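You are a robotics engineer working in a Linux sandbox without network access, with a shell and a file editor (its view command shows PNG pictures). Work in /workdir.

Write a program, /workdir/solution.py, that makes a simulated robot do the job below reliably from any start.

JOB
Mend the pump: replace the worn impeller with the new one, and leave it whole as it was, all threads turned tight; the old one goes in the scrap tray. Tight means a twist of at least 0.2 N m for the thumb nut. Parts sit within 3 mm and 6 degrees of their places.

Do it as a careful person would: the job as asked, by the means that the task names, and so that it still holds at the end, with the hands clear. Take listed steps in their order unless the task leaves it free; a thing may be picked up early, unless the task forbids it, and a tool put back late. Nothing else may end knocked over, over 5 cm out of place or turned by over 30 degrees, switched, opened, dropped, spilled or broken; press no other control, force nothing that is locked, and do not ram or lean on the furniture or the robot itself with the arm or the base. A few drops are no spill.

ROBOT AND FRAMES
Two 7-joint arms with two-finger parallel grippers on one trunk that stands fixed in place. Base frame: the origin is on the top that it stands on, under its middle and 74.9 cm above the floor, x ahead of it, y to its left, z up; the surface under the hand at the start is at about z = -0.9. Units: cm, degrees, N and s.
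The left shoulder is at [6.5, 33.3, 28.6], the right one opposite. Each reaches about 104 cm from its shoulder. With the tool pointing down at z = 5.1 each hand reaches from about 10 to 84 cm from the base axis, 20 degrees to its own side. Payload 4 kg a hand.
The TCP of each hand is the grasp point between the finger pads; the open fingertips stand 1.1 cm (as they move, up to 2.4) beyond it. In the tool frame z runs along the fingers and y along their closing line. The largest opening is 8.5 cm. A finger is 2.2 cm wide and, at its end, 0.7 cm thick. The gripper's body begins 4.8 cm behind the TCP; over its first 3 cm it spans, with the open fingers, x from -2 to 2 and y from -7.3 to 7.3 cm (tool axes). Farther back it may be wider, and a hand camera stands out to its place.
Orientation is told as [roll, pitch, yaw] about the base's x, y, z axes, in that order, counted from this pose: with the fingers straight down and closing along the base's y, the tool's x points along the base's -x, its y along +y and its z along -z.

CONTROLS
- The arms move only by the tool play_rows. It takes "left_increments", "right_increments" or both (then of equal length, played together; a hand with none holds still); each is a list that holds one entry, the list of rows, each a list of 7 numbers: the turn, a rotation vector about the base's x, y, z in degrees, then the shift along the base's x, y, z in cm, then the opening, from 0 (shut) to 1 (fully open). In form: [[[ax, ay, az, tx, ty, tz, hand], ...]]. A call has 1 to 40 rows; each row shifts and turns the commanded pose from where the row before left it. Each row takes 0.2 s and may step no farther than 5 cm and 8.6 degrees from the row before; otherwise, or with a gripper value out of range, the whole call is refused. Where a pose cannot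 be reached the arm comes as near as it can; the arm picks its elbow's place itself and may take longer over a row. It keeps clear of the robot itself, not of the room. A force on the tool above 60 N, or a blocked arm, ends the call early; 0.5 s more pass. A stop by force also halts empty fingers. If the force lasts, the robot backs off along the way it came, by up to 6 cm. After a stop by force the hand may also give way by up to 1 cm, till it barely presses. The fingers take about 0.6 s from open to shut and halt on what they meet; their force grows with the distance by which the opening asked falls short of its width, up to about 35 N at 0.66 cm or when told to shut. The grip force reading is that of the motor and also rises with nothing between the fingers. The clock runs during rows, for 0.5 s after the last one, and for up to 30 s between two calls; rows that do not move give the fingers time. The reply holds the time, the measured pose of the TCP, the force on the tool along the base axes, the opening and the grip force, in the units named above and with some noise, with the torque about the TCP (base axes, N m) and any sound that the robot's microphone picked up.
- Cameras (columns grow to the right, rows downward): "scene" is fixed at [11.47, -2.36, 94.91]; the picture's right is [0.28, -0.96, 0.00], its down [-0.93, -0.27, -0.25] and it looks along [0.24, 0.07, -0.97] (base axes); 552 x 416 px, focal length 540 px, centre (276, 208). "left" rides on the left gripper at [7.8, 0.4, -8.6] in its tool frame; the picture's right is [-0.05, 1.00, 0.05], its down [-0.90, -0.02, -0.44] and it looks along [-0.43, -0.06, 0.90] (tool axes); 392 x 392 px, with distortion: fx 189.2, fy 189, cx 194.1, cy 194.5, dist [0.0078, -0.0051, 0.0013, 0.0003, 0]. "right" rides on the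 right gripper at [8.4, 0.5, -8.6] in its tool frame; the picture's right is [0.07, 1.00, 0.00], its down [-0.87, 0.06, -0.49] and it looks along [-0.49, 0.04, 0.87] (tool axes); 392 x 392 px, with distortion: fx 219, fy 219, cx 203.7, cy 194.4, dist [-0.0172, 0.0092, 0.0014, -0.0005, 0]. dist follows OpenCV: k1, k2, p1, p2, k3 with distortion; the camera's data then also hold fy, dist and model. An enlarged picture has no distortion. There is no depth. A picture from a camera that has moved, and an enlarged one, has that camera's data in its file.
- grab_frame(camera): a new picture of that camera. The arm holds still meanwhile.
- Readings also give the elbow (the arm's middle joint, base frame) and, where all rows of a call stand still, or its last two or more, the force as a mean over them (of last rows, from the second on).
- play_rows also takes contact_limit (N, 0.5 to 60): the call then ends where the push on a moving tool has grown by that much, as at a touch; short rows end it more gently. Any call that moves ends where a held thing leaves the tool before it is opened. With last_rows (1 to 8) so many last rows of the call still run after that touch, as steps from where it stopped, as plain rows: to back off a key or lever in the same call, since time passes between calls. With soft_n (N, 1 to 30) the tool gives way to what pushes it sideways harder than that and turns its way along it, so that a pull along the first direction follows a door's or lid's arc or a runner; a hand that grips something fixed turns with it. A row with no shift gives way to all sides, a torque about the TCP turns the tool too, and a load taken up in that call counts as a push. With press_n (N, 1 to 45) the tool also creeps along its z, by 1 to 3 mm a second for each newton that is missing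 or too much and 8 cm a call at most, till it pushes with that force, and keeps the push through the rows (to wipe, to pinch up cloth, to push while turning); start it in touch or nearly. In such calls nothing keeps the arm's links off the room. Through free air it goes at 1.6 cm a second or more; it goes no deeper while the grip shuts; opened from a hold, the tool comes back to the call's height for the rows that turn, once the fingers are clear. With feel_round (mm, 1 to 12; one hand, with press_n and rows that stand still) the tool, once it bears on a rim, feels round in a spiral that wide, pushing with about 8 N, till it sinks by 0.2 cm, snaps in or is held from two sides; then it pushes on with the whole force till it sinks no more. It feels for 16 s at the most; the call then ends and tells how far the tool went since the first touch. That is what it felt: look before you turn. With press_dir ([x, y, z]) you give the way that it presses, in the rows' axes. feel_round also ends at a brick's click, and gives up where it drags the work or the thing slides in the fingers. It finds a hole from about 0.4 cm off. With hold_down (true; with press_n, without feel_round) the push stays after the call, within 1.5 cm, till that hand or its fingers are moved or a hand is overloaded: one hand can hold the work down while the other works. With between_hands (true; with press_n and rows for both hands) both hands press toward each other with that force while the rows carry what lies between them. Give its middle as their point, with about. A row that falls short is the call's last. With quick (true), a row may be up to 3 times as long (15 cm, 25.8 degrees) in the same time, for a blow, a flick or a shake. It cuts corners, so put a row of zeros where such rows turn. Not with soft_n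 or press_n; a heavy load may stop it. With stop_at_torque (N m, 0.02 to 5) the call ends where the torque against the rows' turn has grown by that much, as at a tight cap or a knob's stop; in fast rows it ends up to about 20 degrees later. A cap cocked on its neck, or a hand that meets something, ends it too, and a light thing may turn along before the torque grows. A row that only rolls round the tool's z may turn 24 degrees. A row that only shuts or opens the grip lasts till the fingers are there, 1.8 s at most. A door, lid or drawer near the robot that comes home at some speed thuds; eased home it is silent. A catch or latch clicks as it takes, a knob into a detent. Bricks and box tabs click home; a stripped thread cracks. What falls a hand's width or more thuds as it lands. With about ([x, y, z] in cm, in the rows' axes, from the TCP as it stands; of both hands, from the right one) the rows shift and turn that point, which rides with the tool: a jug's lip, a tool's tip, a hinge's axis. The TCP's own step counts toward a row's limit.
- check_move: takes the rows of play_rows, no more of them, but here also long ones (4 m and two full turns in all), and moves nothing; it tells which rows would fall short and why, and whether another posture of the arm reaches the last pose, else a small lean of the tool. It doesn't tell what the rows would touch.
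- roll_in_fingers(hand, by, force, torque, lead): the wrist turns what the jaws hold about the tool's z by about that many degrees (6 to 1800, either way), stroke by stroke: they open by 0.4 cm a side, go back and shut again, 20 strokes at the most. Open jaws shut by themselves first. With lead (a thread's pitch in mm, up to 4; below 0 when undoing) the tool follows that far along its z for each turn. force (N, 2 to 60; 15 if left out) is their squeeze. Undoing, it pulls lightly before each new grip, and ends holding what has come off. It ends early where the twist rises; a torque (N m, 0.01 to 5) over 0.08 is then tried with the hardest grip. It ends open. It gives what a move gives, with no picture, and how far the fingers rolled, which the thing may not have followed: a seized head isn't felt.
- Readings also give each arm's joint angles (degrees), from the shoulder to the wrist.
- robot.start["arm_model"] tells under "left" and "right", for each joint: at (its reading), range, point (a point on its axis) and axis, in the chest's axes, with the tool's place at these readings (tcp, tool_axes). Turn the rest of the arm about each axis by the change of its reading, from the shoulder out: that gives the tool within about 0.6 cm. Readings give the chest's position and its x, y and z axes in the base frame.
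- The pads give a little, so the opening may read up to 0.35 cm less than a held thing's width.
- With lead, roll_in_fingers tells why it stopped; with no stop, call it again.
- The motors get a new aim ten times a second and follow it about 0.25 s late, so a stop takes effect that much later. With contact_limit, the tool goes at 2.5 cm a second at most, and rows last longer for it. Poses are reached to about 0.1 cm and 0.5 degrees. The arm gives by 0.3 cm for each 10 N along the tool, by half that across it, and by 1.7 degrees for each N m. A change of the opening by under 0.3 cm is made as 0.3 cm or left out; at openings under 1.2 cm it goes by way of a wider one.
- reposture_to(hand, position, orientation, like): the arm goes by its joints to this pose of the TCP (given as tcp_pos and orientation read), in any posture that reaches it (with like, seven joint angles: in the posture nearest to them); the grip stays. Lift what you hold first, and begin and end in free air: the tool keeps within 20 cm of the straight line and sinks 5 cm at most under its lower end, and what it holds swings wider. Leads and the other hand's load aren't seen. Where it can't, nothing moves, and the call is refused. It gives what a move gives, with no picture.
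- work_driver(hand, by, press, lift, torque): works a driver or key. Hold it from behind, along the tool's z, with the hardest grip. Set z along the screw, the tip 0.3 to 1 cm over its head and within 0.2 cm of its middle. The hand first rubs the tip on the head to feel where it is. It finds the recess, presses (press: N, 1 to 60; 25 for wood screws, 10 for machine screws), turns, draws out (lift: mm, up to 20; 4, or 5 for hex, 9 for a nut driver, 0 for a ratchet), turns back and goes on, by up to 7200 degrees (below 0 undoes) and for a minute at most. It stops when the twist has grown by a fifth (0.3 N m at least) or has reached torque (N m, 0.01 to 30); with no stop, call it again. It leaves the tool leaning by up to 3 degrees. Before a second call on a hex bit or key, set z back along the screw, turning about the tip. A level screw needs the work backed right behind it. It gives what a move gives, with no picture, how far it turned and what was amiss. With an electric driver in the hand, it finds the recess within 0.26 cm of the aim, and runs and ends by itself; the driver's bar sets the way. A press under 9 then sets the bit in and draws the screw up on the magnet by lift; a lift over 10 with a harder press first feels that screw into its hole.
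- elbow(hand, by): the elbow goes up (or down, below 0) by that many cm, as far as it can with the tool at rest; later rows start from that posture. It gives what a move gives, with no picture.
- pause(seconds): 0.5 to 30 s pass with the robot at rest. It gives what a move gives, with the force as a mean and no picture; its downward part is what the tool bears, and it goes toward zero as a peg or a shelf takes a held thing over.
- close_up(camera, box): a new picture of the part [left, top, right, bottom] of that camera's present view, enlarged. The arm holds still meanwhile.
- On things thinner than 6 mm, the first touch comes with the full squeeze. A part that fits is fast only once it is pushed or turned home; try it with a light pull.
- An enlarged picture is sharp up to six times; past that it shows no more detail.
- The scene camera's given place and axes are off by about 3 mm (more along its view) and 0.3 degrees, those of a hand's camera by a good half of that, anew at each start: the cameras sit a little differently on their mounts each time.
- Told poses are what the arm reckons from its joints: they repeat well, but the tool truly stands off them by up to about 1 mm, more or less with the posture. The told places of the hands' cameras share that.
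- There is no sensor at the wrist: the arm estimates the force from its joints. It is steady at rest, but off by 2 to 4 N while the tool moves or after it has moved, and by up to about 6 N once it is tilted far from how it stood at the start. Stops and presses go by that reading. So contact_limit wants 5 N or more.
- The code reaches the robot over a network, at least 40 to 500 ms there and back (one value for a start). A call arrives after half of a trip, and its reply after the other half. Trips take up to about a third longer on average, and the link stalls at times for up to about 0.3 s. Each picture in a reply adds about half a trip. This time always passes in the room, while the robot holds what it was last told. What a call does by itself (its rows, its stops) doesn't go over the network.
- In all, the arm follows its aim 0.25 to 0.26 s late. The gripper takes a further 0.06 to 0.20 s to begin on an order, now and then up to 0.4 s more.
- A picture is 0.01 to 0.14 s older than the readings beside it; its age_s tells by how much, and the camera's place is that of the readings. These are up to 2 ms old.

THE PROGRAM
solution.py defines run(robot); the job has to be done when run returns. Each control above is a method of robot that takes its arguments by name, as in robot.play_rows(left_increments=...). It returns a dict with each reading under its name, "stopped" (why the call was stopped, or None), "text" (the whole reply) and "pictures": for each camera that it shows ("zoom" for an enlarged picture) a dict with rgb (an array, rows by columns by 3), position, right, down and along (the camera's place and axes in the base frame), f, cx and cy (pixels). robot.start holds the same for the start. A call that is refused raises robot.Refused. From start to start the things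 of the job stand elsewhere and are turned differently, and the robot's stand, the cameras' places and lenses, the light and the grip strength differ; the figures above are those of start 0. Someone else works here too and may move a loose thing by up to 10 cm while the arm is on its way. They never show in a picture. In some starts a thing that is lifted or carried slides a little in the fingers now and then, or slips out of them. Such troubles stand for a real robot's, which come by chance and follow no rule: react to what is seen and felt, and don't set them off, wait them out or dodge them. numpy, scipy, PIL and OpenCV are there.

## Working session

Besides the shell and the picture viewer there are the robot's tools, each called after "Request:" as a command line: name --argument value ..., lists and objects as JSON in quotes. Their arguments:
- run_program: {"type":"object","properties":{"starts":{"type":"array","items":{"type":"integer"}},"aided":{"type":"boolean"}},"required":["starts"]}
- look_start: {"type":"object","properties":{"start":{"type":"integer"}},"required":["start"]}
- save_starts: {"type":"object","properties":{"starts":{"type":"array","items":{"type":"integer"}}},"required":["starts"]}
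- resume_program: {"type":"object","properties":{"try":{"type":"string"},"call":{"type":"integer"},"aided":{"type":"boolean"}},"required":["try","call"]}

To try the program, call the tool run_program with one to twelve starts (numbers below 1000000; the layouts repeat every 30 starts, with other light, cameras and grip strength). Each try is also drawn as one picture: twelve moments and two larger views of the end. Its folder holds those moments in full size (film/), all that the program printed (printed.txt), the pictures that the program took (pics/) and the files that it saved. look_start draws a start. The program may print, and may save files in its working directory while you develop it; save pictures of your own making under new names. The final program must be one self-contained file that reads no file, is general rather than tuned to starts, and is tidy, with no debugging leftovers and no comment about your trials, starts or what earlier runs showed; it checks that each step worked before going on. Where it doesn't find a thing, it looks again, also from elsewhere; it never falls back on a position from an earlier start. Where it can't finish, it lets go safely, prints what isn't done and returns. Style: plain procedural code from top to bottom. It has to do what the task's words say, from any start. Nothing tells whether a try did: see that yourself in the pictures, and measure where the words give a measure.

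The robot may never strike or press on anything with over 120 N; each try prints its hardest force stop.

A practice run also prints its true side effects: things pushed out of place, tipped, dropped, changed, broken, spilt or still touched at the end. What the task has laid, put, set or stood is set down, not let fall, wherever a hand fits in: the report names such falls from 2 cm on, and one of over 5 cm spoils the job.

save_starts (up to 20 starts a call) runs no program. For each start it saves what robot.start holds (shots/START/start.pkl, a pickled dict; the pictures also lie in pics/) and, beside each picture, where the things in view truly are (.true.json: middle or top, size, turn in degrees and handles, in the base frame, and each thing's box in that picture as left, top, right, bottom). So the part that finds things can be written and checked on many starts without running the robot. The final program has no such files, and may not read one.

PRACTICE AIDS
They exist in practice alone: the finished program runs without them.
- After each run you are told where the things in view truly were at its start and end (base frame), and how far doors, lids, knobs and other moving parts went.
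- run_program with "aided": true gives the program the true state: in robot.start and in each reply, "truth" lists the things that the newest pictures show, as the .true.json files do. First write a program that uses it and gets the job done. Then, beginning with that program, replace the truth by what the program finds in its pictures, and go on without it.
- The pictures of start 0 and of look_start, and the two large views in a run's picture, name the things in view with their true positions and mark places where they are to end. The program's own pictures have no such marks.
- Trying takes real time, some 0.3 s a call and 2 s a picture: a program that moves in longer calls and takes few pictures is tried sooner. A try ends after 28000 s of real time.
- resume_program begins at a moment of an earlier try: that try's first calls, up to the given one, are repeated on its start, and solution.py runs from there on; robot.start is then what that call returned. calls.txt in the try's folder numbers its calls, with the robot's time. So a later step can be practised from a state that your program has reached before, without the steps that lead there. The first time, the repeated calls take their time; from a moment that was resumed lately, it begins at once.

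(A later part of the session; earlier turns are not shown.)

```bash
cd /workdir; cat src/f_job.py
```

```text
# ---------------------------------------------------------- grips and places

def new_grip(job, hand, part, width, pos, rot, firm=True):
    """A hold: the part's width between the fingers and its pose in the tool's frame."""
    gap = min(width + (0.7 if part.place == "astray" else 1.1), FULL_OPENING)
    return SimpleNamespace(hand=hand, part=part, width=width, gap=gap, pos=pos, rot=rot,
                           scale=job.scale, firm=firm)


def grip_on(job, hand, part, yaw, pitch):
    """A hold across a part's axis, with the fingers pitched against that axis."""
    shape = SHAPES[part.kind]
    width, tips = np.multiply(shape.grip if abs(pitch) < 90 else shape.under, job.scale)
    sin, cos = np.sin(np.radians(pitch)), np.cos(np.radians(pitch))
    past_axis = 1.6 * abs(sin) + 1.1 * (abs(cos) - 1)
    if part.kind in SMALL:
        past_axis = np.clip(width / 2 - 0.15 - 1.1 * abs(cos), 0, past_axis)
    tip = np.array([-np.sign(sin) * past_axis, 0, tips + np.copysign(1.1 * sin, cos)])
    axes = turn([0, pitch, 0]) @ FINGERS_DOWN
    return new_grip(job, hand, part, width, tip_length(width) * UP - axes.T @ tip, axes.T @ spin(-yaw))


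def pinches(job, part):
    """Costs and holds from any side with just the fingertips, for a small part in a nook."""
    leans = [np.zeros(3)] + [spin(side) @ [lean, 0, 0] for lean in (22, 42) for side in range(0, 360, 45)]
    for lean, yaw in product(leans, np.arange(0, 360, 22.5)):
        rot = (turn(lean) @ spin(yaw + heading(part.rot[:, 2])) @ FINGERS_DOWN).T @ part.rot
        width = job.scale * np.ptp(rim_points(part.kind) @ rot[1])
        at_tips = tip_length(width) * UP - rot[:, 2] * SHAPES[part.kind].height * job.scale / 2
        askew = abs(rot[1, 2]) * np.hypot(*rot[1, :2])
        cost = 13 + (tilt_of(part.rot) / 45) ** 2 + np.linalg.norm(lean) / 15 + 12 * askew
        for hand, aside, depth in product(SIDE, (0, 0.75, -0.75), (0.45, 0.1, -0.15)):
            risk = 3 * abs(aside) + 13 * (0.45 - depth)
            yield cost + risk, new_grip(job, hand, part, width, at_tips - (aside, 0, depth), rot, False)


def tool_for(grip, pos, rot):
    """The tool's pose that gives the part in its grip this pose."""
    axes = rot @ grip.rot.T
    return pos - axes @ grip.pos, axes


def grip_cost(job, grip, pose, zones, swing=0):
    return pose_cost(job, grip.hand, *tool_for(grip, *pose), grip.gap, zones, swing)


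def seat_options(job, grip, zones):
    """Costs and poses of a held part in its seat; on a nut the fingers close across the ear."""
    part, options = grip.part, []
    nut = part.kind == "nut"
    for yaw in range(0, 360, SHAPES[part.kind].period):
        pose = seat_of(job, part), job.pump_rot @ spin(yaw + nut * (90 - heading(grip.rot[1])))
        options.append((grip_cost(job, grip, pose, zones, nut * STROKE / 2), *pose))
    return options


def tray_options(job, grip, zones):
    """Costs and poses of a held part in the tray; the hand leans if the tray is far or near."""
    options = []
    across = spin(heading(job.tray.pos - shoulder(job, grip.hand)))[:, 1]
    for lean in (0, 15, -15, 30, -25, -35, -45, -52):
        for yaw in range(0, 360, 30):
            rot = turn(lean * across) @ spin(yaw)
            pose = resting(job, grip.part, job.tray.pos, rot, job.pump[2] + TRAY_FLOOR)
            options.append((grip_cost(job, grip, pose, zones) + abs(lean) / 10, *pose))
        if min(option[0] for option in options) < 1.5 + abs(lean) / 10:
            break
    return options


def free_places(job, hand, size, grid):
    """Costs and places on the bare table for a thing of this size, with nothing tall on the way."""
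    room = ndimage.distance_transform_edt(job.bare & (grid < -1))
    headroom = ndimage.distance_transform_edt(grid < 9)
    reach = distances(shoulder(job, hand))
    costs = 0.05 * distances(job.pump) + 0.2 * np.maximum(0, size + 5.5 - room) - 1.3
    costs += 0.16 * np.maximum(0, 14 - headroom)
    ways = np.linspace(np.broadcast_to(job.pump[:2], CELLS.shape), CELLS, 10)
    costs += 1.5 * (read_map(widen(job.heights, size + 3), ways[2:]) > 15).any(0)
    costs += 0.1 * np.maximum(0, -SIDE[hand] * CELLS[..., 1] - 3)
    costs += 0.12 * np.maximum(0, np.maximum(abs(reach - 44) - 11, 22 - CELLS[..., 0]))
    costs[(room < size + 2.5) | (reach < 29) | (reach > 68) | (job.inside < size + 6)] = np.inf
    costs[CELLS[..., 0] < 12] = np.inf
    places = []
    while len(places) < 16 and np.isfinite(costs.min()):
        places.append((costs.min(), CELLS[np.unravel_index(costs.argmin(), costs.shape)]))
        costs[distances(places[-1][1]) < 5] = np.inf
    return places


def righting_cost(job, hand, part, pose, zones):
    """The cost of taking a part that lies on its side so that it can be stood up."""
    grips = [grip_on(job, hand, part, heading(pose[1][2]) + yaw, pitch)
             for yaw, pitch in ((0, 52), (180, -52))]
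    return min(grip_cost(job, grip, pose, zones) for grip in grips)


def table_options(job, grip, zones):
    """Costs and poses of a held part on free places, as upright as the grip allows."""
    part, options = grip.part, []
    places = free_places(job, grip.hand, size_of(job, part), zones[0][0])
    for tilt in (0, 15, 90) if part.kind in SMALL else (0, 20, 40, 60, 80):
        for sign, yaw in product({tilt, -tilt}, range(0, 360, 30)):
            rot = spin(yaw) @ (turn(sign * grip.rot[1]) if grip.firm else FINGERS_DOWN @ grip.rot)
            axes = rot @ grip.rot.T
            if tilt_of(axes @ FINGERS_DOWN) > STEEPEST:
                continue
            pos = resting(job, part, np.zeros(2), rot, job.pump[2])[0]
            effort = tilt / 15 + 0.15 * np.linalg.norm(axes - tool(job, grip.hand)[1])
            for cost, place in places:
                pose = pos + np.r_[place, 0], rot
                cost += effort + grip_cost(job, grip, pose, zones)
                if tilt == 90 and cost < 20:
                    cost += 5 + righting_cost(job, grip.hand, part, pose, zones)
                options.append((cost, *pose))
        if any(option[0] < 8 for option in options):
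            break
    return options


def grips(job, part, goal):
    """Costs and holds that may suit how a part lies and where it is to go."""
    fast = part.place == "pump"
    pitches = [0]
    if goal == "table" and (not fast or part.kind == "cap"):
        pitches += [20, 38, 52]
    if goal == "table" and tilt_of(part.rot) > 30:
        pitches += [65, 80] + [95, 110, 128, 142, 160, 179] * (SHAPES[part.kind].under is not None)
    square = part.kind == "cover" and part.place != "astray" or part.kind == "nut" and fast
    downhill = heading(part.rot[2]) * (tilt_of(part.rot) % 171 > 9)
    found = [(abs(pitch) / 30, grip_on(job, hand, part, yaw + downhill, pitch))
             for hand, yaw, pitch in product(SIDE, range(0, 360, 180 if square else 15),
                                             np.unique(np.outer((1, -1), pitches)))]
    return found + list(pinches(job, part) if part.place == "astray" and part.kind in SMALL else [])


def taking_cost(job, grip, zones):
    """How awkward it is to get a hold on a part where it is."""
    hand, part = grip.hand, grip.part
    tcp, axes = tool_for(grip, part.pos, part.rot)
    if tilt_of(axes @ FINGERS_DOWN) > STEEPEST:
        return np.inf
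    swing = STROKE / 2 * (part.place == "pump" and part.kind == "nut")
    cost = pose_cost(job, hand, tcp, axes, grip.gap, zones, swing)
    cost += 12 * np.isinf(pose_cost(job, hand, tcp - 6 * axes[:, 2], axes, grip.gap, []))
    cost += 6 * abs(axes[2, 1]) + 0.03 * np.linalg.norm(axes - tool(job, hand)[1])
    cost += 0.3 * (hand != job.hand) + 5 * (hand not in job.measured)
    if part.place == "pump" and part.kind in PUSH_FITS:
        lever = np.linalg.norm((tcp - 15 * axes[:, 2] - shoulder(job, hand))[:2])
        cost += (0.1 + 0.2 * job.attempt) * max(0, lever - STRONG_WITHIN)
    return cost


def choose_grip(job, part, goal):
    """The least cost of taking a part and bringing it to its goal, and the hold for that."""
    left_out = ("pump", "tray") if part.place == "astray" else (part.place,)
    here, there = margins(job, part.name, *left_out), margins(job, part.name, goal)
    starts = [(cost + taking_cost(job, grip, here), grip) for cost, grip in grips(job, part, goal)]
    ends = {"pump": seat_options, "tray": tray_options, "table": table_options}[goal]
    least, best, hull = np.inf, None, hull_points()
    for cost, grip in sorted(starts, key=lambda start: start[0]):
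        if cost < least and part.place == "astray":
            tcp, axes = tool_for(grip, part.pos, part.rot)
            points = tcp + np.vstack([finger_points(grip.width, grip.gap), hull]) @ axes.T
            cost += 20 * np.sqrt(np.clip(0.15 - clearance(job, points), 0, 0.6).sum())
        if cost < least and (goal != "table" or tilt_of(grip.rot) < 179):
            cost += min((end[0] for end in ends(job, grip, there)), default=np.inf)
        if cost < least:
            least, best, grip.goal = cost, grip, goal
    return least, best


# ---------------------------------------------------------------- handling

def reach_for(job, grip):
    """Put the open fingers round a part, after a last look at it; give the length of the way in."""
    hand, part = grip.hand, grip.part
    tcp, axes = tool_for(grip, part.pos, part.rot)
    grid = widen(obstacles(job, "column"), 2 * (part.place == "astray"))
    for way in range(6, 22, 3):
        start, farther = tcp - way * axes[:, 2], tcp - (way + 3) * axes[:, 2]
        if (clear_height(job, hand, start, axes, grid) < start[2] + 1.5
                or np.isinf(pose_cost(job, hand, farther, axes, grip.gap, []))):
            break
    job.opening[hand] = grip.gap
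    avoid(job, hand, tcp, axes, 1.5, 3)
    go(job, hand, tcp - way * axes[:, 2], axes)
    look_at(job, hand, part)
    tcp, axes = tool_for(grip, part.pos, part.rot)
    settle(job, hand, tcp - way * axes[:, 2], axes)
    if touch(job, hand, axes[:, 2], way, way, 0.35)[1] < way - 0.3:
        for side, roll in product(SIDE, (0, 180)):
            avoid(job, side, tcp, axes @ spin(roll), 1.5, 12)
        part.place = "lost"
        raise RuntimeError(f"the fingers met something on their way to the {part.name}")
    settle(job, hand, tcp, axes)
    return way


def check_width(job, grip):
    if abs(job.now[grip.hand + "_width"] + 0.1 - grip.width) > (0.45 if grip.firm else grip.width / 2):
        grip.part.place = "lost"
        raise RuntimeError(f"the fingers didn't get the {grip.part.name}")


def pick_up(job, part, goal):
    """Take a part in a grip that brings it to its goal, or else to a better place on the table."""
    cost, grip = choose_grip(job, part, "table")
    options = [(cost + 5, grip)]
    if goal != "table" and part.place != "astray":
        cost, grip = choose_grip(job, part, goal)
        options.append((cost / (1 + 3 * part.relaid), grip))
    if goal == "tray" and cost > 25 and beyond_tray(job, middle_of(job, part)) < -1.5:
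        part.place = "tray"
        return
    grip, = cheapest(options, f"the {part.name} is out of reach")
    part.relaid += grip.goal != goal
    dbg("\n" + part.name, ">", grip.goal, grip.hand, [o[0] for o in options], tilt_of(grip.rot @ FINGERS_DOWN), "t", int(job.now["t"]))  # DEBUG
    way, place = reach_for(job, grip), part.place
    if place == "pump" and part.kind == "nut":
        unscrew(job, grip)
    else:
        set_opening(job, grip.hand, 0)
        check_width(job, grip)
    job.held, part.place = grip, "hand"
    if grip.firm:
        learn_hold(job)
    if place == "astray":
        creep(job, grip.hand, 0.4 * UP, 12)
        creep(job, grip.hand, -way * tool(job, grip.hand)[1][:, 2], 15, 0.4)
    elif place == "pump" and part.kind != "nut":
        pull_off(job)


def pull_off(job):
    """Draw the held part straight up out of the pump; the impeller is twisted to and fro."""
    hand, part = job.held.hand, job.held.part
    top = tool(job, hand)[0][2] + SHAPES[part.kind].entry * job.scale + 2
    rise, twist = (0.08, 8) if part.kind == "impeller" else (0.16, 0)
    rows = [row(job, hand, rise * UP, sign * twist * UP) for sign in (1, 1, -1, -1, -1, -1, 1, 1)]
    for _ in range(3):
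        count = int(np.ceil((top - tool(job, hand)[0][2]) / (rise * len(rows))))
        stopped = play(job, hand, rows * count, contact_limit=50 if part.kind in PUSH_FITS else 40)
        if tool(job, hand)[0][2] > top - 0.5:
            return
        if stopped and tool(job, hand)[0][2] < top - 2:
            break
    release(job, "pump")
    raise RuntimeError(f"the {part.name} doesn't come off")


def release(job, place):
    """Open the fingers and draw them back."""
    grip, job.held = job.held, None
    tcp, axes = tool(job, grip.hand)
    grip.part.pos, grip.part.rot, grip.part.place = tcp + axes @ grip.pos, axes @ grip.rot, place
    set_opening(job, grip.hand, grip.gap)
    draw_back(job, grip.hand)


def draw_back(job, hand):
    back = -tool(job, hand)[1][:, 2]
    play(job, hand, [row(job, hand, step * back) for step in (.5, 1, 1.5, 1.5, 1.5, 0)])


def feel_top(job, hand, part, press=False):
    """Touch a part's top with the fingertips; give how much higher than reckoned it is."""
    shape = SHAPES[part.kind]
    job.opening[hand] = 0.2 if part.kind == "cap" else max(1.05, shape.grip[0] - 1.2) * job.scale
    top = part.pos + (shape.height * job.scale + tip_length(job.opening[hand])) * UP
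    axes = spin(lean_and_yaw(tool(job, hand)[1] @ FINGERS_DOWN)[1]) @ FINGERS_DOWN
    move(job, hand, top + 3 * UP, axes)
    set_opening(job, hand, job.opening[hand])
    settle(job, hand, top + 1.6 * UP, axes)
    if press:
        creep(job, hand, -4 * UP, PUSH, 0.16)
        draw_back(job, hand)
        settle(job, hand, top + 1.6 * UP, axes)
    touch(job, hand, -UP, 2.6, 1.6)
    felt = tool(job, hand)[0][2] - top[2]
    dbg("top", felt)  # DEBUG
    draw_back(job, hand)
    set_opening(job, hand, shape.grip[0] * job.scale + 1.1)
    return felt


def lower(job, pos, rot):
    """Bring the held part down to a pose till it bears; give how far above the pose that is."""
    hand = job.held.hand
    go(job, hand, *tool_for(job.held, pos + 4 * UP, rot))
    if job.held.firm:
        check_hold(job)
    settle(job, hand, *tool_for(job.held, pos + 4 * UP, rot))
    creep(job, hand, -2.8 * UP, 8, 0.4)
    left = tool(job, hand)[0][2] - tool_for(job.held, pos, rot)[0][2]
    left -= touch(job, hand, -UP, left + 1.4, left)[1]
    dbg("rests", left)  # DEBUG
    return left


def park(job):
    """Set the held part down on a free place; the cover's height tells if the ring sticks in it."""
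    hand, part, ring = job.held.hand, job.held.part, job.parts["ring"]
    pos, rot = cheapest(table_options(job, job.held, margins(job)), f"there is no room for the {part.name}")
    if not -0.9 < lower(job, pos, rot) < 0.9 + RING_UNDER * (part.kind == "cover"):
        job.bare[distances(pos) < 4] = False
        raise RuntimeError(f"the {part.name} didn't come to rest on the table")
    release(job, "table" if tilt_of(rot) < 1 and job.held.firm else "lost")
    if part.place == "lost":
        return
    part.pos[2], part.rot = job.pump[2], spin(lean_and_yaw(part.rot)[1])
    if part.kind == "cover" and feel_top(job, hand, part) > RING_UNDER / 2:
        ring.place, ring.pos, ring.rot = "cover", part.pos, part.rot
        part.pos = part.pos + RING_UNDER * job.scale * UP
    elif ring.place == part.name:
        ring.place = "lost"
    look_at(job, hand, part)


def look_at_tray(job, hand, tcp, axes):
    """Measure the tray from where the fingers don't hide it; tell whether it is where it was."""
    before = job.tray.pos
    places = [tcp - axes @ [aside, 0, back] for aside, back in ((5, 18), (2, 24), (8, 13), (0, 14))]
    zones = margins(job, "tray")
    pos, = cheapest([(rank + pose_cost(job, hand, at, axes, 3, zones), at)
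                     for rank, at in enumerate(places)], "the tray can't be looked at")
    go(job, hand, pos, axes)
    avoid(job, hand, pos, axes, 1.5, 0.6)
    find_tray(job, [wide_view(job, hand)] + [wide_view(job, "scene") for _ in range(job.attempt % 2)])
    dbg("tray", before[:2], job.tray.pos[:2], job.tray.half)  # DEBUG
    return np.linalg.norm(job.tray.pos - before) < 2


def scrap(job):
    """Lay the held part in the tray, which is looked for again on the way."""
    grip, part = job.held, job.held.part
    for _ in range(4):
        options = tray_options(job, grip, margins(job, "tray"))
        if not any(np.isfinite(option[0]) for option in options):
            return park(job)
        pose = cheapest(options, "the tray is out of reach")
        if look_at_tray(job, grip.hand, *tool_for(grip, *pose)):
            break
    pose = resting(job, part, job.tray.pos, pose[1], job.pump[2] + TRAY_FLOOR)
    require(abs(lower(job, *pose)) < 0.9, "the worn impeller didn't come to rest on the tray's floor")
    release(job, "lost")
    part.pos[2], part.rot = job.pump[2] + TRAY_FLOOR, spin(lean_and_yaw(part.rot)[1])
    look_at(job, grip.hand, part)
    look_at_tray(job, grip.hand, *tool_for(grip, *pose))
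    require(beyond_tray(job, part.pos) < -1.5, "the worn impeller isn't in the tray")
    part.place = "tray"


def insert(job):
    """Put the held part in its seat, or a nut on its stud."""
    hand, part = job.held.hand, job.held.part
    require(part.kind != "cover" or job.parts["ring"].place in ("pump", "cover"), "the ring is missing")
    seat, rot = cheapest(seat_options(job, job.held, margins(job, "pump")), "the pump is out of reach")
    entry = SHAPES[part.kind].entry * job.scale
    go(job, hand, *tool_for(job.held, seat + (entry + 2) * UP, rot))
    check_hold(job)
    job.sounds = ""
    tcp, axes = tool_for(job.held, seat, rot)
    settle(job, hand, tcp + (entry + 0.6) * UP, axes)
    touch(job, hand, -UP, entry + 1.2, 0.6)
    left = tool(job, hand)[0][2] - tcp[2]
    dbg("enter", round(left, 2), "of", round(entry, 2))  # DEBUG
    if left > (entry - 0.25 if part.kind in ("nut", *PUSH_FITS) else 0.3):
        play(job, hand, [row(job, hand)] * 10, press_n=10, press_dir=[0, 0, -1], feel_round=4)
        left = tool(job, hand)[0][2] - tcp[2]
        dbg("feel", left)  # DEBUG
    if part.kind in PUSH_FITS:
        creep(job, hand, -(left + 2.2) * UP, PUSH - max(0, job.now[hand + "_force"][2]), 0.16)
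        left = tool(job, hand)[0][2] - tcp[2]
    dbg("seated", round(left, 2), job.sounds, job.now[hand + "_force"][2])  # DEBUG
    if left > (entry - 0.25 if part.kind == "nut" else 0.45):
        job.held.goal = "table"
        raise RuntimeError(f"the {part.name} doesn't go in")
    play(job, hand, [row(job, hand, max(0, job.now[hand + "_force"][2] - 4) / STIFFNESS * UP)])
    release(job, "pump")
    part.pos, part.rot = seat + left * UP * (part.kind == "nut"), job.pump_rot


# -------------------------------------------------------------------- nuts

def roll(job, hand, angle):
    """Rows that turn the tool about its own axis, anticlockwise as seen from above."""
    count = int(np.ceil(abs(angle) / 24))
    return [row(job, hand, rotation=(0, 0, angle / max(count, 1)))] * count


def regrip(job, grip, tcp, axes):
    """Open and turn back to a pose; the next rows shut the fingers again."""
    hand = grip.hand
    job.opening[hand] = grip.gap
    back = wrap(heading(axes[:, 0]) - heading(tool(job, hand)[1][:, 0]))
    play(job, hand, [row(job, hand)] + roll(job, hand, back) + [row(job, hand)])
    raise_elbow(job, hand, 13)
    settle(job, hand, tcp, axes)
    job.opening[hand] = 0


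def unscrew(job, grip):
    """Turn a nut stroke by stroke till it follows a light pull."""
    hand = grip.hand
    tcp, axes = tool_for(grip, grip.part.pos, spin(-STROKE / 2) @ grip.part.rot)
    highest = tcp[2] + THREAD
    order(job, "roll_in_fingers", hand=hand, by=-45, force=60, torque=1.0, lead=-10 * PITCH)
    for _ in range(40):
        tcp[2] = min(highest, tcp[2] + PITCH * STROKE / 360)
        regrip(job, grip, tcp, axes)
        start, rest = tool(job, hand)[0][2], [row(job, hand)]
        play(job, hand, rest + roll(job, hand, STROKE) + [row(job, hand, 0.3 * UP)] + rest)
        print(f"{tool(job, hand)[0][2] - start:.2f}"[1:], end=" ")  # DEBUG
        check_width(job, grip)
        if tool(job, hand)[0][2] - start < 0.15:
            play(job, hand, [row(job, hand, -0.27 * UP)])
        elif not creep(job, hand, 1.2 * UP, 10):
            return
    raise RuntimeError(f"the {grip.part.name} doesn't come off")


def screw_down(job, nut):
    """Turn a nut that is on its stud down till it has twice stood the full twist."""
    grip, = cheapest([choose_grip(job, nut, "table")], f"the {nut.name} is out of reach")
    reach_for(job, grip)
    hand = grip.hand
    home, axes = tool_for(grip, seat_of(job, nut), spin(STROKE / 2) @ nut.rot)
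    above, stiff, firm = tool(job, hand)[0][2] - home[2], False, 0
    for _ in range(45):
        regrip(job, grip, home + max(0, above) * UP, axes)
        above -= PITCH * STROKE / 360
        if stiff:
            stiff = order(job, "roll_in_fingers", hand=hand, by=STROKE, force=30, torque=TIGHT,
                          lead=10 * PITCH)["stopped"]
            firm = firm + 1 if stiff else 0
            dbg("tighten", str(stiff)[:12], job.now.get("fingers rolled"))  # DEBUG
        else:
            rows = [row(job, hand), row(job, hand, -0.15 * UP), *roll(job, hand, -STROKE)]
            stiff = play(job, hand, rows + [row(job, hand, 0.12 * UP)], stop_at_torque=0.25)
            print("!" if stiff else ".", end="")  # DEBUG
            check_width(job, grip)
        if firm == 2:
            break
    set_opening(job, hand, grip.gap)
    draw_back(job, hand)
    return firm == 2


# ------------------------------------------------------------------- steps

def bring(job, part, goal):
    """Bring a part from wherever it is to the table, the tray or the pump."""
    for _ in range(14):
        if part.place in (goal, "cover"):
            return
        if part.place == "lost":
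            search(job, part)
        elif part.place == "hand":
            {"table": park, "tray": scrap, "pump": insert}[job.held.goal](job)
        else:
            pick_up(job, part, goal)
    raise RuntimeError(f"the {part.name} can't be set upright")


def take_off(job, part):
    bring(job, part, "tray" if part.name == "worn impeller" else "table")


def sits_home(job, part):
    """Feel and see whether a part is in its seat; a cap that hasn't snapped gets another push."""
    hand = job.hand
    seat = seat_of(job, part)
    if part.pos[2] > seat[2] + 1:
        return False
    part.pos = seat.copy()
    felt = feel_top(job, hand, part, part.kind == "cap" and "snap" not in job.sounds)
    part.pos[2] += felt
    look_at(job, hand, part)
    return -0.2 < felt < 0.2 and np.linalg.norm((part.pos - seat)[:2]) < 0.22


def put_on(job, part):
    """Put a part in its seat and make it fast; take it off again if it doesn't sit right."""
    if part.kind == "cover" and job.parts["ring"].place not in ("pump", "cover"):
        bring(job, part, "table")
        put_on(job, job.parts["ring"])
    bring(job, part, "pump")
    if part.place == "pump" and not ((part.kind != "nut" or screw_down(job, part)) and sits_home(job, part)):
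        bring(job, part, "table")
        raise RuntimeError(f"the {part.name} didn't sit fast in its place")


def check_scrap(job, part):
    """See that the worn part still lies in the tray."""
    if part.place == "tray" and views_of(job, part.pos + UP, 5, 1):
        look_at(job, job.hand, part)
    bring(job, part, "tray")


def back_off(job):
    """Get the hand and the elbows into free air; a held part is now and then gripped anew."""
    if not job.held:
        set_opening(job, job.hand, job.now[job.hand + "_width"] + 1)
    elif job.attempt % 2:
        job.held.goal = "table"
    tcp, axes = tool(job, job.hand)
    if tcp[2] < HIGHEST - 6:
        creep(job, job.hand, -6 * axes[:, 2], 45, 0.4)
    for hand in SIDE:
        raise_elbow(job, hand, 2)


def let_go(job):
    """Set down what is still held, if need be right where the hand is."""
    if job.held and not succeeds(job, "set the part down", park) and job.held:
        touch(job, job.hand, -UP, tool(job, job.hand)[0][2] - job.pump[2], 0, 0.35)
        release(job, "lost")


def clear_hands(job):
    for hand in SIDE:
        tcp, axes = tool(job, hand)
        move(job, hand, np.r_[tcp[:2], max(tcp[2], min(34, highest_reach(job, hand, tcp, axes)))], axes)


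def succeeds(job, name, step, *arguments):
    try:
        step(job, *arguments)
        return True
    except (RuntimeError, job.robot.Refused) as trouble:
        print(f"Trying to {name}: {trouble}.")
        return False


def begin(robot):
    parts = {name: SimpleNamespace(name=name, kind=kind, colour=colour, stud=stud, place="pump",
                                   pos=np.zeros(3), rot=np.eye(3), relaid=0)
             for name, kind, colour, stud in (
                 ("first nut", "nut", "red", STUD), ("second nut", "nut", "red", -STUD),
                 ("cover", "cover", "grey", 0), ("ring", "ring", "grey", 0), ("cap", "cap", "yellow", 0),
                 ("worn impeller", "impeller", "brown", 0), ("new impeller", "impeller", "blue", 0))}
    job = SimpleNamespace(robot=robot, start=robot.start, now=robot.start, sounds="", parts=parts,
                          held=None, hand="left", mapped=False, measured=[], attempt=0, avoided=[],
                          random=np.random.default_rng(0),
                          opening={hand: FULL_OPENING for hand in SIDE},
                          arm_error={hand: np.zeros(3) for hand in SIDE},
                          mount_error={hand: np.zeros(3) for hand in SIDE})
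    job.first_views = {camera: corrected(job, camera, picture)
                       for camera, picture in robot.start["pictures"].items()}
    job.views = list(job.first_views.values())
    return job


def run(robot):
    job = begin(robot)
    outer = ["first nut", "second nut", "cover", "ring", "cap"]
    steps = [("find the pump, the new impeller and the tray", survey, ())]
    steps += [(f"measure the pump with the {hand} hand", calibrate, (hand,)) for hand in SIDE]
    steps += [(f"take off the {name}", take_off, (job.parts[name],)) for name in outer + ["worn impeller"]]
    steps += [(f"fit the {name}", put_on, (job.parts[name],)) for name in ["new impeller"] + outer[::-1]]
    steps += [("see the worn impeller in the tray", check_scrap, (job.parts["worn impeller"],))]
    for number, (name, step, arguments) in enumerate(steps):
        job.avoided.clear()
        for job.attempt in range(ATTEMPTS):
            if succeeds(job, name, step, *arguments):
                break
            succeeds(job, "back off", back_off)
        else:
            print("Not done:", "; ".join(later[0] for later in steps[number:]) + ".")
            succeeds(job, "let go", let_go)
            break
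    else:
        print("The pump is mended.")
    succeeds(job, "get the hands clear", clear_hands)
```

```bash
cd /workdir; cat src/a_head.py src/c_motion.py
```

```text
"""Mend the pump: take it apart, swap the impeller and build it up again.

Lengths are in cm and angles in degrees. A part's pose is the middle of its
foot and a rotation. Part sizes are nominal; the true scale is measured.
"""
from itertools import combinations, product
from types import SimpleNamespace

import cv2
import numpy as np
from scipy import ndimage
from scipy.spatial.transform import Rotation

UP = np.array([0.0, 0.0, 1.0])
FINGERS_DOWN = np.diag([-1.0, 1.0, -1.0])
SIDE = {"left": 1, "right": -1}
OTHER = {"left": "right", "right": "left"}
FULL_OPENING = 8.5
CAMERA = np.array([8.1, 0.5, -8.6])                 # in the tool's frame, about
UPPER_ARM, FOREARM, WRIST_TO_TCP = 42.1, 31.4, 31.0
NEAREST, FARTHEST = 26.5, 72.3      # wrist from shoulder
STRONG_WITHIN = 44.0                # farther from the shoulder the arm lifts less
STIFFNESS = 22.0                    # of the arm, N per cm
STEEPEST = 58                       # lean of the tool over the table
TALLEST = 31.0                      # of the things that stand about
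HIGHEST = 43.0                      # for the TCP: shelves may hang overhead
CELLS = np.dstack(np.mgrid[-12.0:116, -70.0:71])    # x and y on the map of the table

STUD = 6.35                         # from the pump's axis
PUMP_HEIGHT = 14.39
TRAY_FLOOR, TRAY_RIM = 0.4, 3.2
RING_UNDER = 0.87                   # how far the ring reaches below the cover
VANE_TIP = (2.5, 1.1)               # radius and height
COVER_EYE_POINTS = 80               # edge points on the ends of the cover's ears
PITCH, THREAD = 0.08, 0.48
STROKE = 96                         # of the wrist on a nut
PUSH_FITS = ("cap", "impeller")
SMALL = ("nut", "cap")
PUSH = 42.0                         # N, more than the tightest push fit takes
TIGHT = 0.35                        # N m, with a margin over the 0.2 asked for
ATTEMPTS = 10

# What the gripper sweeps on its way in, in the tool's frame: boxes by two corners.
GRIPPER_BOXES = np.array([
    [(-1.6, -4.2, -26), (1.6, 4.2, -3.4)],      # finger links
    [(-2, -6.2, -26), (2, 6.2, -5.2)],          # palm
    [(-5.3, -2, -26), (10, 2, -8.5)],           # camera and its bracket
    [(-3.6, -4.2, -26), (3.6, 4.2, -8.5)],      # body
    [(0, -4.6, -26), (8.4, 4.6, -14)]])         # wrist

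# The pump's body: boxes by two corners, and tubes by their radii and heights.
PUMP_BOXES = np.array([
    [(-5.6, -5.1, 0), (5.6, 5.1, .3)],          # plate
    [(-7.5, -1.1, 0), (7.5, 1.1, .6)],          # its tabs
    [(-3.7, -4.9, 0), (3.7, -1.5, 4.3)],        # coil
    [(-3.1, -2, 0), (3.1, 3, 5.8)],             # motor
    [(.8, 3, 6.2), (2.6, 7.1, 8.1)],            # outlet
    [(3.5, -1.3, 7.9), (7.3, 1.3, 8.7)],        # ears
    [(-7.3, -1.3, 7.9), (-3.5, 1.3, 8.7)],
    [(6, -.35, 8.7), (6.7, .35, 10.7)],         # studs
    [(-6.7, -.35, 8.7), (-6, .35, 10.7)]])
PUMP_TUBES = np.array([
    [(-3.95, 5.8), (3.95, 6.6)],                # floor of the housing
    [(3.3, 6.6), (3.95, 8.45)],                 # its wall
    [(-.4, 6.6), (.4, 9.9)]])                   # shaft

# profile: half section (radius, height); edges: its corners that show as circles;
# grip: the width that the fingers hold and the height down to which they reach;
# under: the same for fingers that come from its foot; rests: the tilts at which it can lie;
# seat: height of its foot in the pump; entry: how far above the seat it first meets the pump;
# period: the turn after which it sits the same way.
SHAPES = {
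    "nut": SimpleNamespace(
        profile=[(.3, 0), (.69, 0), (.69, .42), (1.19, .43), (1.25, .55), (1.24, 1.39),
                 (1.16, 1.5), (.3, 1.49)],
        edges=[0, 1, 2, 3, 5, 6, 7], radius=1.25, height=1.5, grip=(2.5, .3), under=(2.5, 1.4),
        rests=(0, 90, 180), seat=9.17, entry=1.05, period=180),
    "cover": SimpleNamespace(
        profile=[(2.4, 0), (3.95, 0), (3.95, .42), (2.73, .5), (2.72, 2.41), (1.4, 3.33),
                 (1.4, 5.15), (1.51, 5.25), (1.51, 5.58), (1.43, 5.69), (1.05, 5.69),
                 (1.05, 3.1), (2.4, 2.2)],
        edges=[0, 1, 2, 3, 4, 5, 8, 9, 10], radius=3.95, height=5.69, grip=(3.02, 3.55), under=None,
        rests=(0, 115, 180), seat=8.7, entry=1.55, period=360),
    "ring": SimpleNamespace(
        profile=[(3, 0), (3.25, 0), (3.25, .6), (3.92, .6), (3.93, .85), (2.25, .9),
                 (2.24, 1.9), (2.15, 2), (1.84, 2), (1.84, .62), (3, .6)],
        edges=[0, 1, 3, 4, 5, 7, 8, 9], radius=3.95, height=2, grip=(4.5, 1.03), under=(6.5, .55),
        rests=(0, 180), seat=7.83, entry=.65, period=360),
    "cap": SimpleNamespace(
        profile=[(.42, 0), (.88, 0), (.88, 1.35), (.7, 1.51), (0, 1.51), (0, 1), (.42, 1)],
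        edges=[0, 1, 2, 3], radius=.9, height=1.5, grip=(1.75, .2), under=(1.75, 1.4),
        rests=(0, 90, 180), seat=9.03, entry=.85, period=360),
    "impeller": SimpleNamespace(
        profile=[(.42, 0), (2.52, 0), (2.52, .25), (.88, .25), (.88, 2.17), (.84, 2.27),
                 (.39, 2.26)],
        edges=[0, 1, 2, 4, 6], radius=2.55, height=2.25, grip=(1.75, 1.35), under=(5.04, 1),
        rests=(0, 136, 180), seat=6.72, entry=3.15, period=60),
}


# ---------------------------------------------------------------- geometry

def turn(vector):
    return Rotation.from_rotvec(vector, degrees=True).as_matrix()


def spin(yaw):
    return turn([0, 0, yaw])


def heading(vector):
    return np.degrees(np.arctan2(vector[1], vector[0]))


def wrap(angle, period=360):
    return (angle + period / 2) % period - period / 2


def tilt_of(rot):
    return np.degrees(np.arccos(np.clip(rot[2, 2], -1, 1)))


def lean_and_yaw(rot):
    """Split a rotation into a yaw and then a lean (a level rotation vector)."""
    axis = np.cross(UP, rot[:, 2])
    size = np.linalg.norm(axis)
    lean = (axis / size if size > 1e-9 else np.array([1.0, 0, 0])) * tilt_of(rot)
    return lean, heading((turn(-lean) @ rot)[:, 0])


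def tip_length(opening):
    """How far the fingertips stand beyond the TCP."""
    return np.sqrt(5.715 ** 2 - (opening / 2 - 0.6) ** 2) - 3.315


def box_distance(points, boxes):
    """How far points are from the nearest of some boxes; below zero inside one."""
    beyond = abs(points[..., None, :] - boxes.mean(1)) - np.ptp(boxes, axis=1) / 2
    return (np.linalg.norm(np.maximum(beyond, 0), axis=-1) + np.minimum(beyond.max(-1), 0)).min(-1)


def require(condition, complaint):
    if not condition:
        raise RuntimeError(complaint)


# --------------------------------------------------------- arms and cameras

def order(job, control, **arguments):
    """Call a control of the robot and keep its readings."""
    job.now = getattr(job.robot, control)(**arguments)
    job.sounds += str(job.now.get("heard", ""))
    return job.now


def tool(job, hand):
    """The TCP and the tool's axes; the hands' readings are made to agree at the pump."""
    angles = Rotation.from_euler("xyz", job.now[hand + "_orientation"], degrees=True)
    return job.now[hand + "_tcp_pos"] + job.arm_error[hand], angles.as_matrix() @ FINGERS_DOWN


def shoulder(job, hand):
    model = job.start["arm_model"][hand]["point"]
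    return np.array([model[0][0], model[0][1], model[1][2]]) + job.start["chest position"]


def corrected(job, camera, picture):
    """A picture with its camera's measured place and, for a hand's, the fingers' pose."""
    view = dict(picture)
    if camera in SIDE:
        tcp, axes = tool(job, camera)
        view["position"] = view["position"] + axes @ job.mount_error[camera] + job.arm_error[camera]
        view["tool"] = (tcp, axes, job.now[camera + "_width"])
    return view


def wide_view(job, camera):
    return corrected(job, camera, job.robot.grab_frame(camera=camera)["pictures"][camera])


def close_view(job, camera, point, radius):
    """An enlarged picture of the ball about a point."""
    view = dict(job.first_views[camera])
    if camera in SIDE:
        (tcp0, axes0, _), (tcp, axes) = view["tool"], tool(job, camera)
        view["position"] = tcp + axes @ axes0.T @ (view["position"] - tcp0)
        for name in ("right", "down", "along"):
            view[name] = axes @ axes0.T @ view[name]
    rows, columns = view["rgb"].shape[:2]
    half = np.clip(radius * pixels_per_cm(view, point), 20, rows / 2)
    u, v = project(view, point)
    u, v = np.clip(u, half, columns - half), np.clip(v, half, rows - half)
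    box = [int(u - half), int(v - half), int(u + half), int(v + half)]
    return corrected(job, camera, job.robot.close_up(camera=camera, box=box)["pictures"]["zoom"])


def row(job, hand, shift=(0, 0, 0), rotation=(0, 0, 0)):
    return [float(x) for x in (*rotation, *shift, job.opening[hand] / FULL_OPENING)]


def play(job, hand, rows, **options):
    """Play rows with one hand; give the reason if they were stopped."""
    for first in range(0, len(rows), 40):
        increments = {hand + "_increments": [rows[first:first + 40]]}
        reply = order(job, "play_rows", **increments, **options)
        if job.held and job.held.hand == hand and reply[hand + "_width"] < 0.5:
            job.held.part.pos, job.held.part.place, job.held = tool(job, hand)[0], "lost", None
            raise RuntimeError("the part slipped out of the fingers")
        if reply["stopped"] or "out of reach" in reply["text"]:
            return reply["stopped"] or "out of reach"
    return ""


def set_opening(job, hand, opening):
    job.opening[hand] = min(opening, FULL_OPENING)
    play(job, hand, [row(job, hand)] * 2)


def poses_between(job, hand, start, goal):
    """Poses that lead round the shoulder, with the yaw that keeps the wrist in its range."""
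    base = shoulder(job, hand)
    (lean0, yaw0), (lean1, yaw1) = (lean_and_yaw(axes @ FINGERS_DOWN) for _, axes in (start, goal))
    from_base, to_base = start[0] - base, goal[0] - base
    swing = wrap(heading(to_base) - heading(from_base))
    yaw = wrap(yaw1 - yaw0)
    if abs(yaw) > 10 or abs(swing) > 10:
        wrist = -SIDE[hand] * job.now[hand + "_joint angles"][6] - swing
        yaw = wrap(wrist + yaw) - wrist
    count = int(max(np.linalg.norm(goal[0] - start[0]) / 3.3,
                    (abs(yaw) + np.linalg.norm(lean1 - lean0)) / 8)) + 1
    unswung = spin(-swing) @ to_base
    return [(base + spin(t * swing) @ (from_base + t * (unswung - from_base)),
             turn(lean0 + t * (lean1 - lean0)) @ spin(yaw0 + t * yaw) @ FINGERS_DOWN)
            for t in np.linspace(0, 1, count + 1)]


def steps_between(poses):
    """The shifts and turns that lead from each pose to the next."""
    return [(pos1 - pos0, Rotation.from_matrix(axes1 @ axes0.T).as_rotvec(degrees=True))
            for (pos0, axes0), (pos1, axes1) in zip(poses, poses[1:])]


def can_follow(job, hand, poses):
    """Whether the arm reaches all these poses and stays clear of the other hand."""
    poses = [poses[i] for i in np.unique(np.linspace(0, len(poses) - 1, 41).round().astype(int))]
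    other = body_points(job, OTHER[hand], *tool(job, OTHER[hand]), FULL_OPENING)
    gaps = [np.linalg.norm(body_points(job, hand, *pose, FULL_OPENING)[:, None] - other, axis=2).min()
            for pose in poses]
    if min(gaps) < min(5.5, gaps[0] - 0.5):
        dbg("NOWAY other hand", min(gaps))  # DEBUG
        return False
    rows = [row(job, hand, *step) for step in steps_between(poses)]
    text = job.robot.check_move(**{hand + "_increments": [rows]})["text"]
    if "would fall short" in text: dbg("NOWAY", len(rows), text[:150], np.int32(job.now[hand + "_joint angles"]).tolist(), poses[-1][0])  # DEBUG
    return "would fall short" not in text


def avoid(job, hand, pos, axes, radius, cost):
    """Make the poses about this one cost more, for the rest of the step."""
    job.avoided.append((hand, pos, axes, radius, cost))


def avoidance(job, hand, pos, axes):
    return sum(cost if np.linalg.norm(way - axes) < 0.55 else cost * radius / 100
               for side, at, way, radius, cost in job.avoided
               if side == hand and np.linalg.norm(at - pos) < radius)


def follow(job, hand, poses, goal=None):
    """Move through poses, the first of which is the present one; a blocked goal is avoided."""
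    rows = []
    for shift, rotation in steps_between(poses):
        count = int(np.ceil(max(np.linalg.norm(shift) / 4.2, np.linalg.norm(rotation) / 8.5) - 1e-6))
        if count:
            rows += [row(job, hand, shift / count, rotation / count)] * count
    stopped = play(job, hand, rows + [row(job, hand)])
    if stopped and goal:
        avoid(job, hand, *goal, 20, 15)
    require(not stopped, f"the {hand} arm was stopped on its way: {stopped}")
    require(np.linalg.norm(tool(job, hand)[0] - poses[-1][0]) < 1.0, f"the {hand} arm fell short")


def move(job, hand, pos, axes):
    follow(job, hand, poses_between(job, hand, tool(job, hand), (np.array(pos, float), axes)))


def settle(job, hand, pos, axes):
    """Take out the last error of a pose in free air."""
    for _ in range(3):
        now, now_axes = tool(job, hand)
        if np.linalg.norm(now - pos) < 0.06 and np.linalg.norm(now_axes - axes) < 0.012:
            return
        follow(job, hand, [(now, now_axes), (pos, axes)])


def creep(job, hand, shift, limit, step=0.2):
    """Shift slowly till the push has grown by limit; tell whether it has."""
    count = int(np.linalg.norm(shift) / step) + 1
    return bool(play(job, hand, [row(job, hand, shift / count)] * count, contact_limit=limit))


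def touch(job, hand, way, depth, expected, step=0.2):
    """Go up to depth along a way till contact; a touch before the expected one is tried twice."""
    start, gone = tool(job, hand)[0], 0.0
    for _ in range(3):
        touched = creep(job, hand, way * (depth - gone), 6, step)
        before, gone = gone, (tool(job, hand)[0] - start) @ way
        if not touched or gone > expected - 0.2 or 0 < before > gone - 0.05:
            break
    return touched, gone


def raise_elbow(job, hand, slack):
    """Bring the elbow back over the line from the shoulder to the wrist if it has swung out."""
    tcp, axes = tool(job, hand)
    base = shoulder(job, hand)
    across = spin(heading(tcp - WRIST_TO_TCP * axes[:, 2] - base))[:, 1]
    if abs((job.now[hand + "_elbow"] - base) @ across) > slack:
        try:
            order(job, "elbow", hand=hand, by=30)
        except job.robot.Refused:
            pass


def roomy(job, hand, pos):
    """The nearest place at which the hand can turn without meeting the robot's own columns."""
    outward = (pos - shoulder(job, hand)) * (1, 1, 0)
    pos = pos + outward * max(0, 22 / np.linalg.norm(outward) - 1)
    return np.r_[max(pos[0], 22), pos[1:]] if SIDE[hand] * pos[1] < 12 else pos


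def route(job, hand, goal, lean_kept):
    """Poses that lead up, over all that stands in the way, and down to a goal."""
    start, corners = tool(job, hand), []
    for pos, axes in (start, goal):
        lean, yaw = lean_and_yaw(axes @ FINGERS_DOWN)
        corners.append((roomy(job, hand, pos), turn(lean_kept * lean) @ spin(yaw) @ FINGERS_DOWN))
    poses = [pose for ends in zip([start] + corners, corners + [goal])
             for pose in poses_between(job, hand, *ends)]
    grid = widen(obstacles(job, "column"), 3) if job.mapped else np.full(CELLS.shape[:2], TALLEST)
    lowest = min(start[0][2], goal[0][2])
    needed = np.array([max(lowest, clear_height(job, hand, *pose, grid)) for pose in poses])
    needed = np.maximum(ndimage.maximum_filter1d(needed, 3), [pos[2] for pos, _ in poses])
    heights = np.minimum(np.maximum.accumulate(needed), np.maximum.accumulate(needed[::-1])[::-1])
    lifted = [(np.r_[pos[:2], min(height, max(pos[2], highest_reach(job, hand, pos, axes)))], axes)
              for (pos, axes), height in zip(poses, heights)]
    return [start] + lifted + [goal]


def wrist_flipped(job, hand):
    roll, bend = job.now[hand + "_joint angles"][4:6]
    return abs(roll) > 75 and bend < -20 or abs(roll) > 150


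def unflip_wrist(job, hand):
    """Bend a wrist the usual way again; it is held nearly straight and high up meanwhile."""
    tcp, axes = tool(job, hand)
    play(job, hand, [row(job, hand, max(0, TALLEST + 7 - tcp[2]) / 10 * UP)] * 10)
    base, other = shoulder(job, hand), tool(job, OTHER[hand])[0]
    pos = max((base + spin(-SIDE[hand] * angle) @ [50, 0, 11] for angle in range(10, 51, 10)),
              key=lambda at: min(read_map(job.inside, at), np.linalg.norm(at - other) - 10, 18))
    way = heading(pos - base)
    for roll, bend in ((np.copysign(170, job.now[hand + "_joint angles"][4]), -20), (0, 20)):
        rot = spin(way) @ turn([0, -50, 0]) @ spin(180 * (roll == 0))
        angles = Rotation.from_matrix(rot).as_euler("xyz", degrees=True)
        try:
            order(job, "reposture_to", hand=hand, position=pos.tolist(), orientation=angles.tolist(),
                  like=[float(angle) for angle in (-SIDE[hand] * way, -5, 0, 114, roll, bend, 0)])
        except job.robot.Refused as no:
            dbg("REFUSED", str(no)[:150])  # DEBUG
            pass
        dbg("UNFLIP", np.int32(job.now[hand + "_joint angles"]).tolist())  # DEBUG


def travel(job, hand, pos, axes):
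    """Go to a pose, leg by leg with the elbow kept up; tell whether the arm found a route."""
    for lean_kept in (1, 0.5, 0):
        poses = route(job, hand, (pos, axes), lean_kept)
        if can_follow(job, hand, poses):
            ends = np.linspace(0, len(poses) - 1, len(poses) // 12 + 2).astype(int)
            for first, last in zip(ends, ends[1:]):
                follow(job, hand, poses[first:last + 1], (pos, axes))
                raise_elbow(job, hand, 6.5)
                if lean_kept == 1 and wrist_flipped(job, hand) and tilt_of(axes @ FINGERS_DOWN) < 10:
                    break
            else:
                return True
        if wrist_flipped(job, hand):
            unflip_wrist(job, hand)
        raise_elbow(job, hand, 2)
    avoid(job, hand, pos, axes, 20, 15)
    return False


def highest_reach(job, hand, pos, axes):
    wrist = pos - WRIST_TO_TCP * axes[:, 2] - shoulder(job, hand)
    room = np.sqrt(max(0, (FARTHEST + 0.5) ** 2 - wrist[:2] @ wrist[:2]))
    return min(HIGHEST, pos[2] - wrist[2] + room)
```

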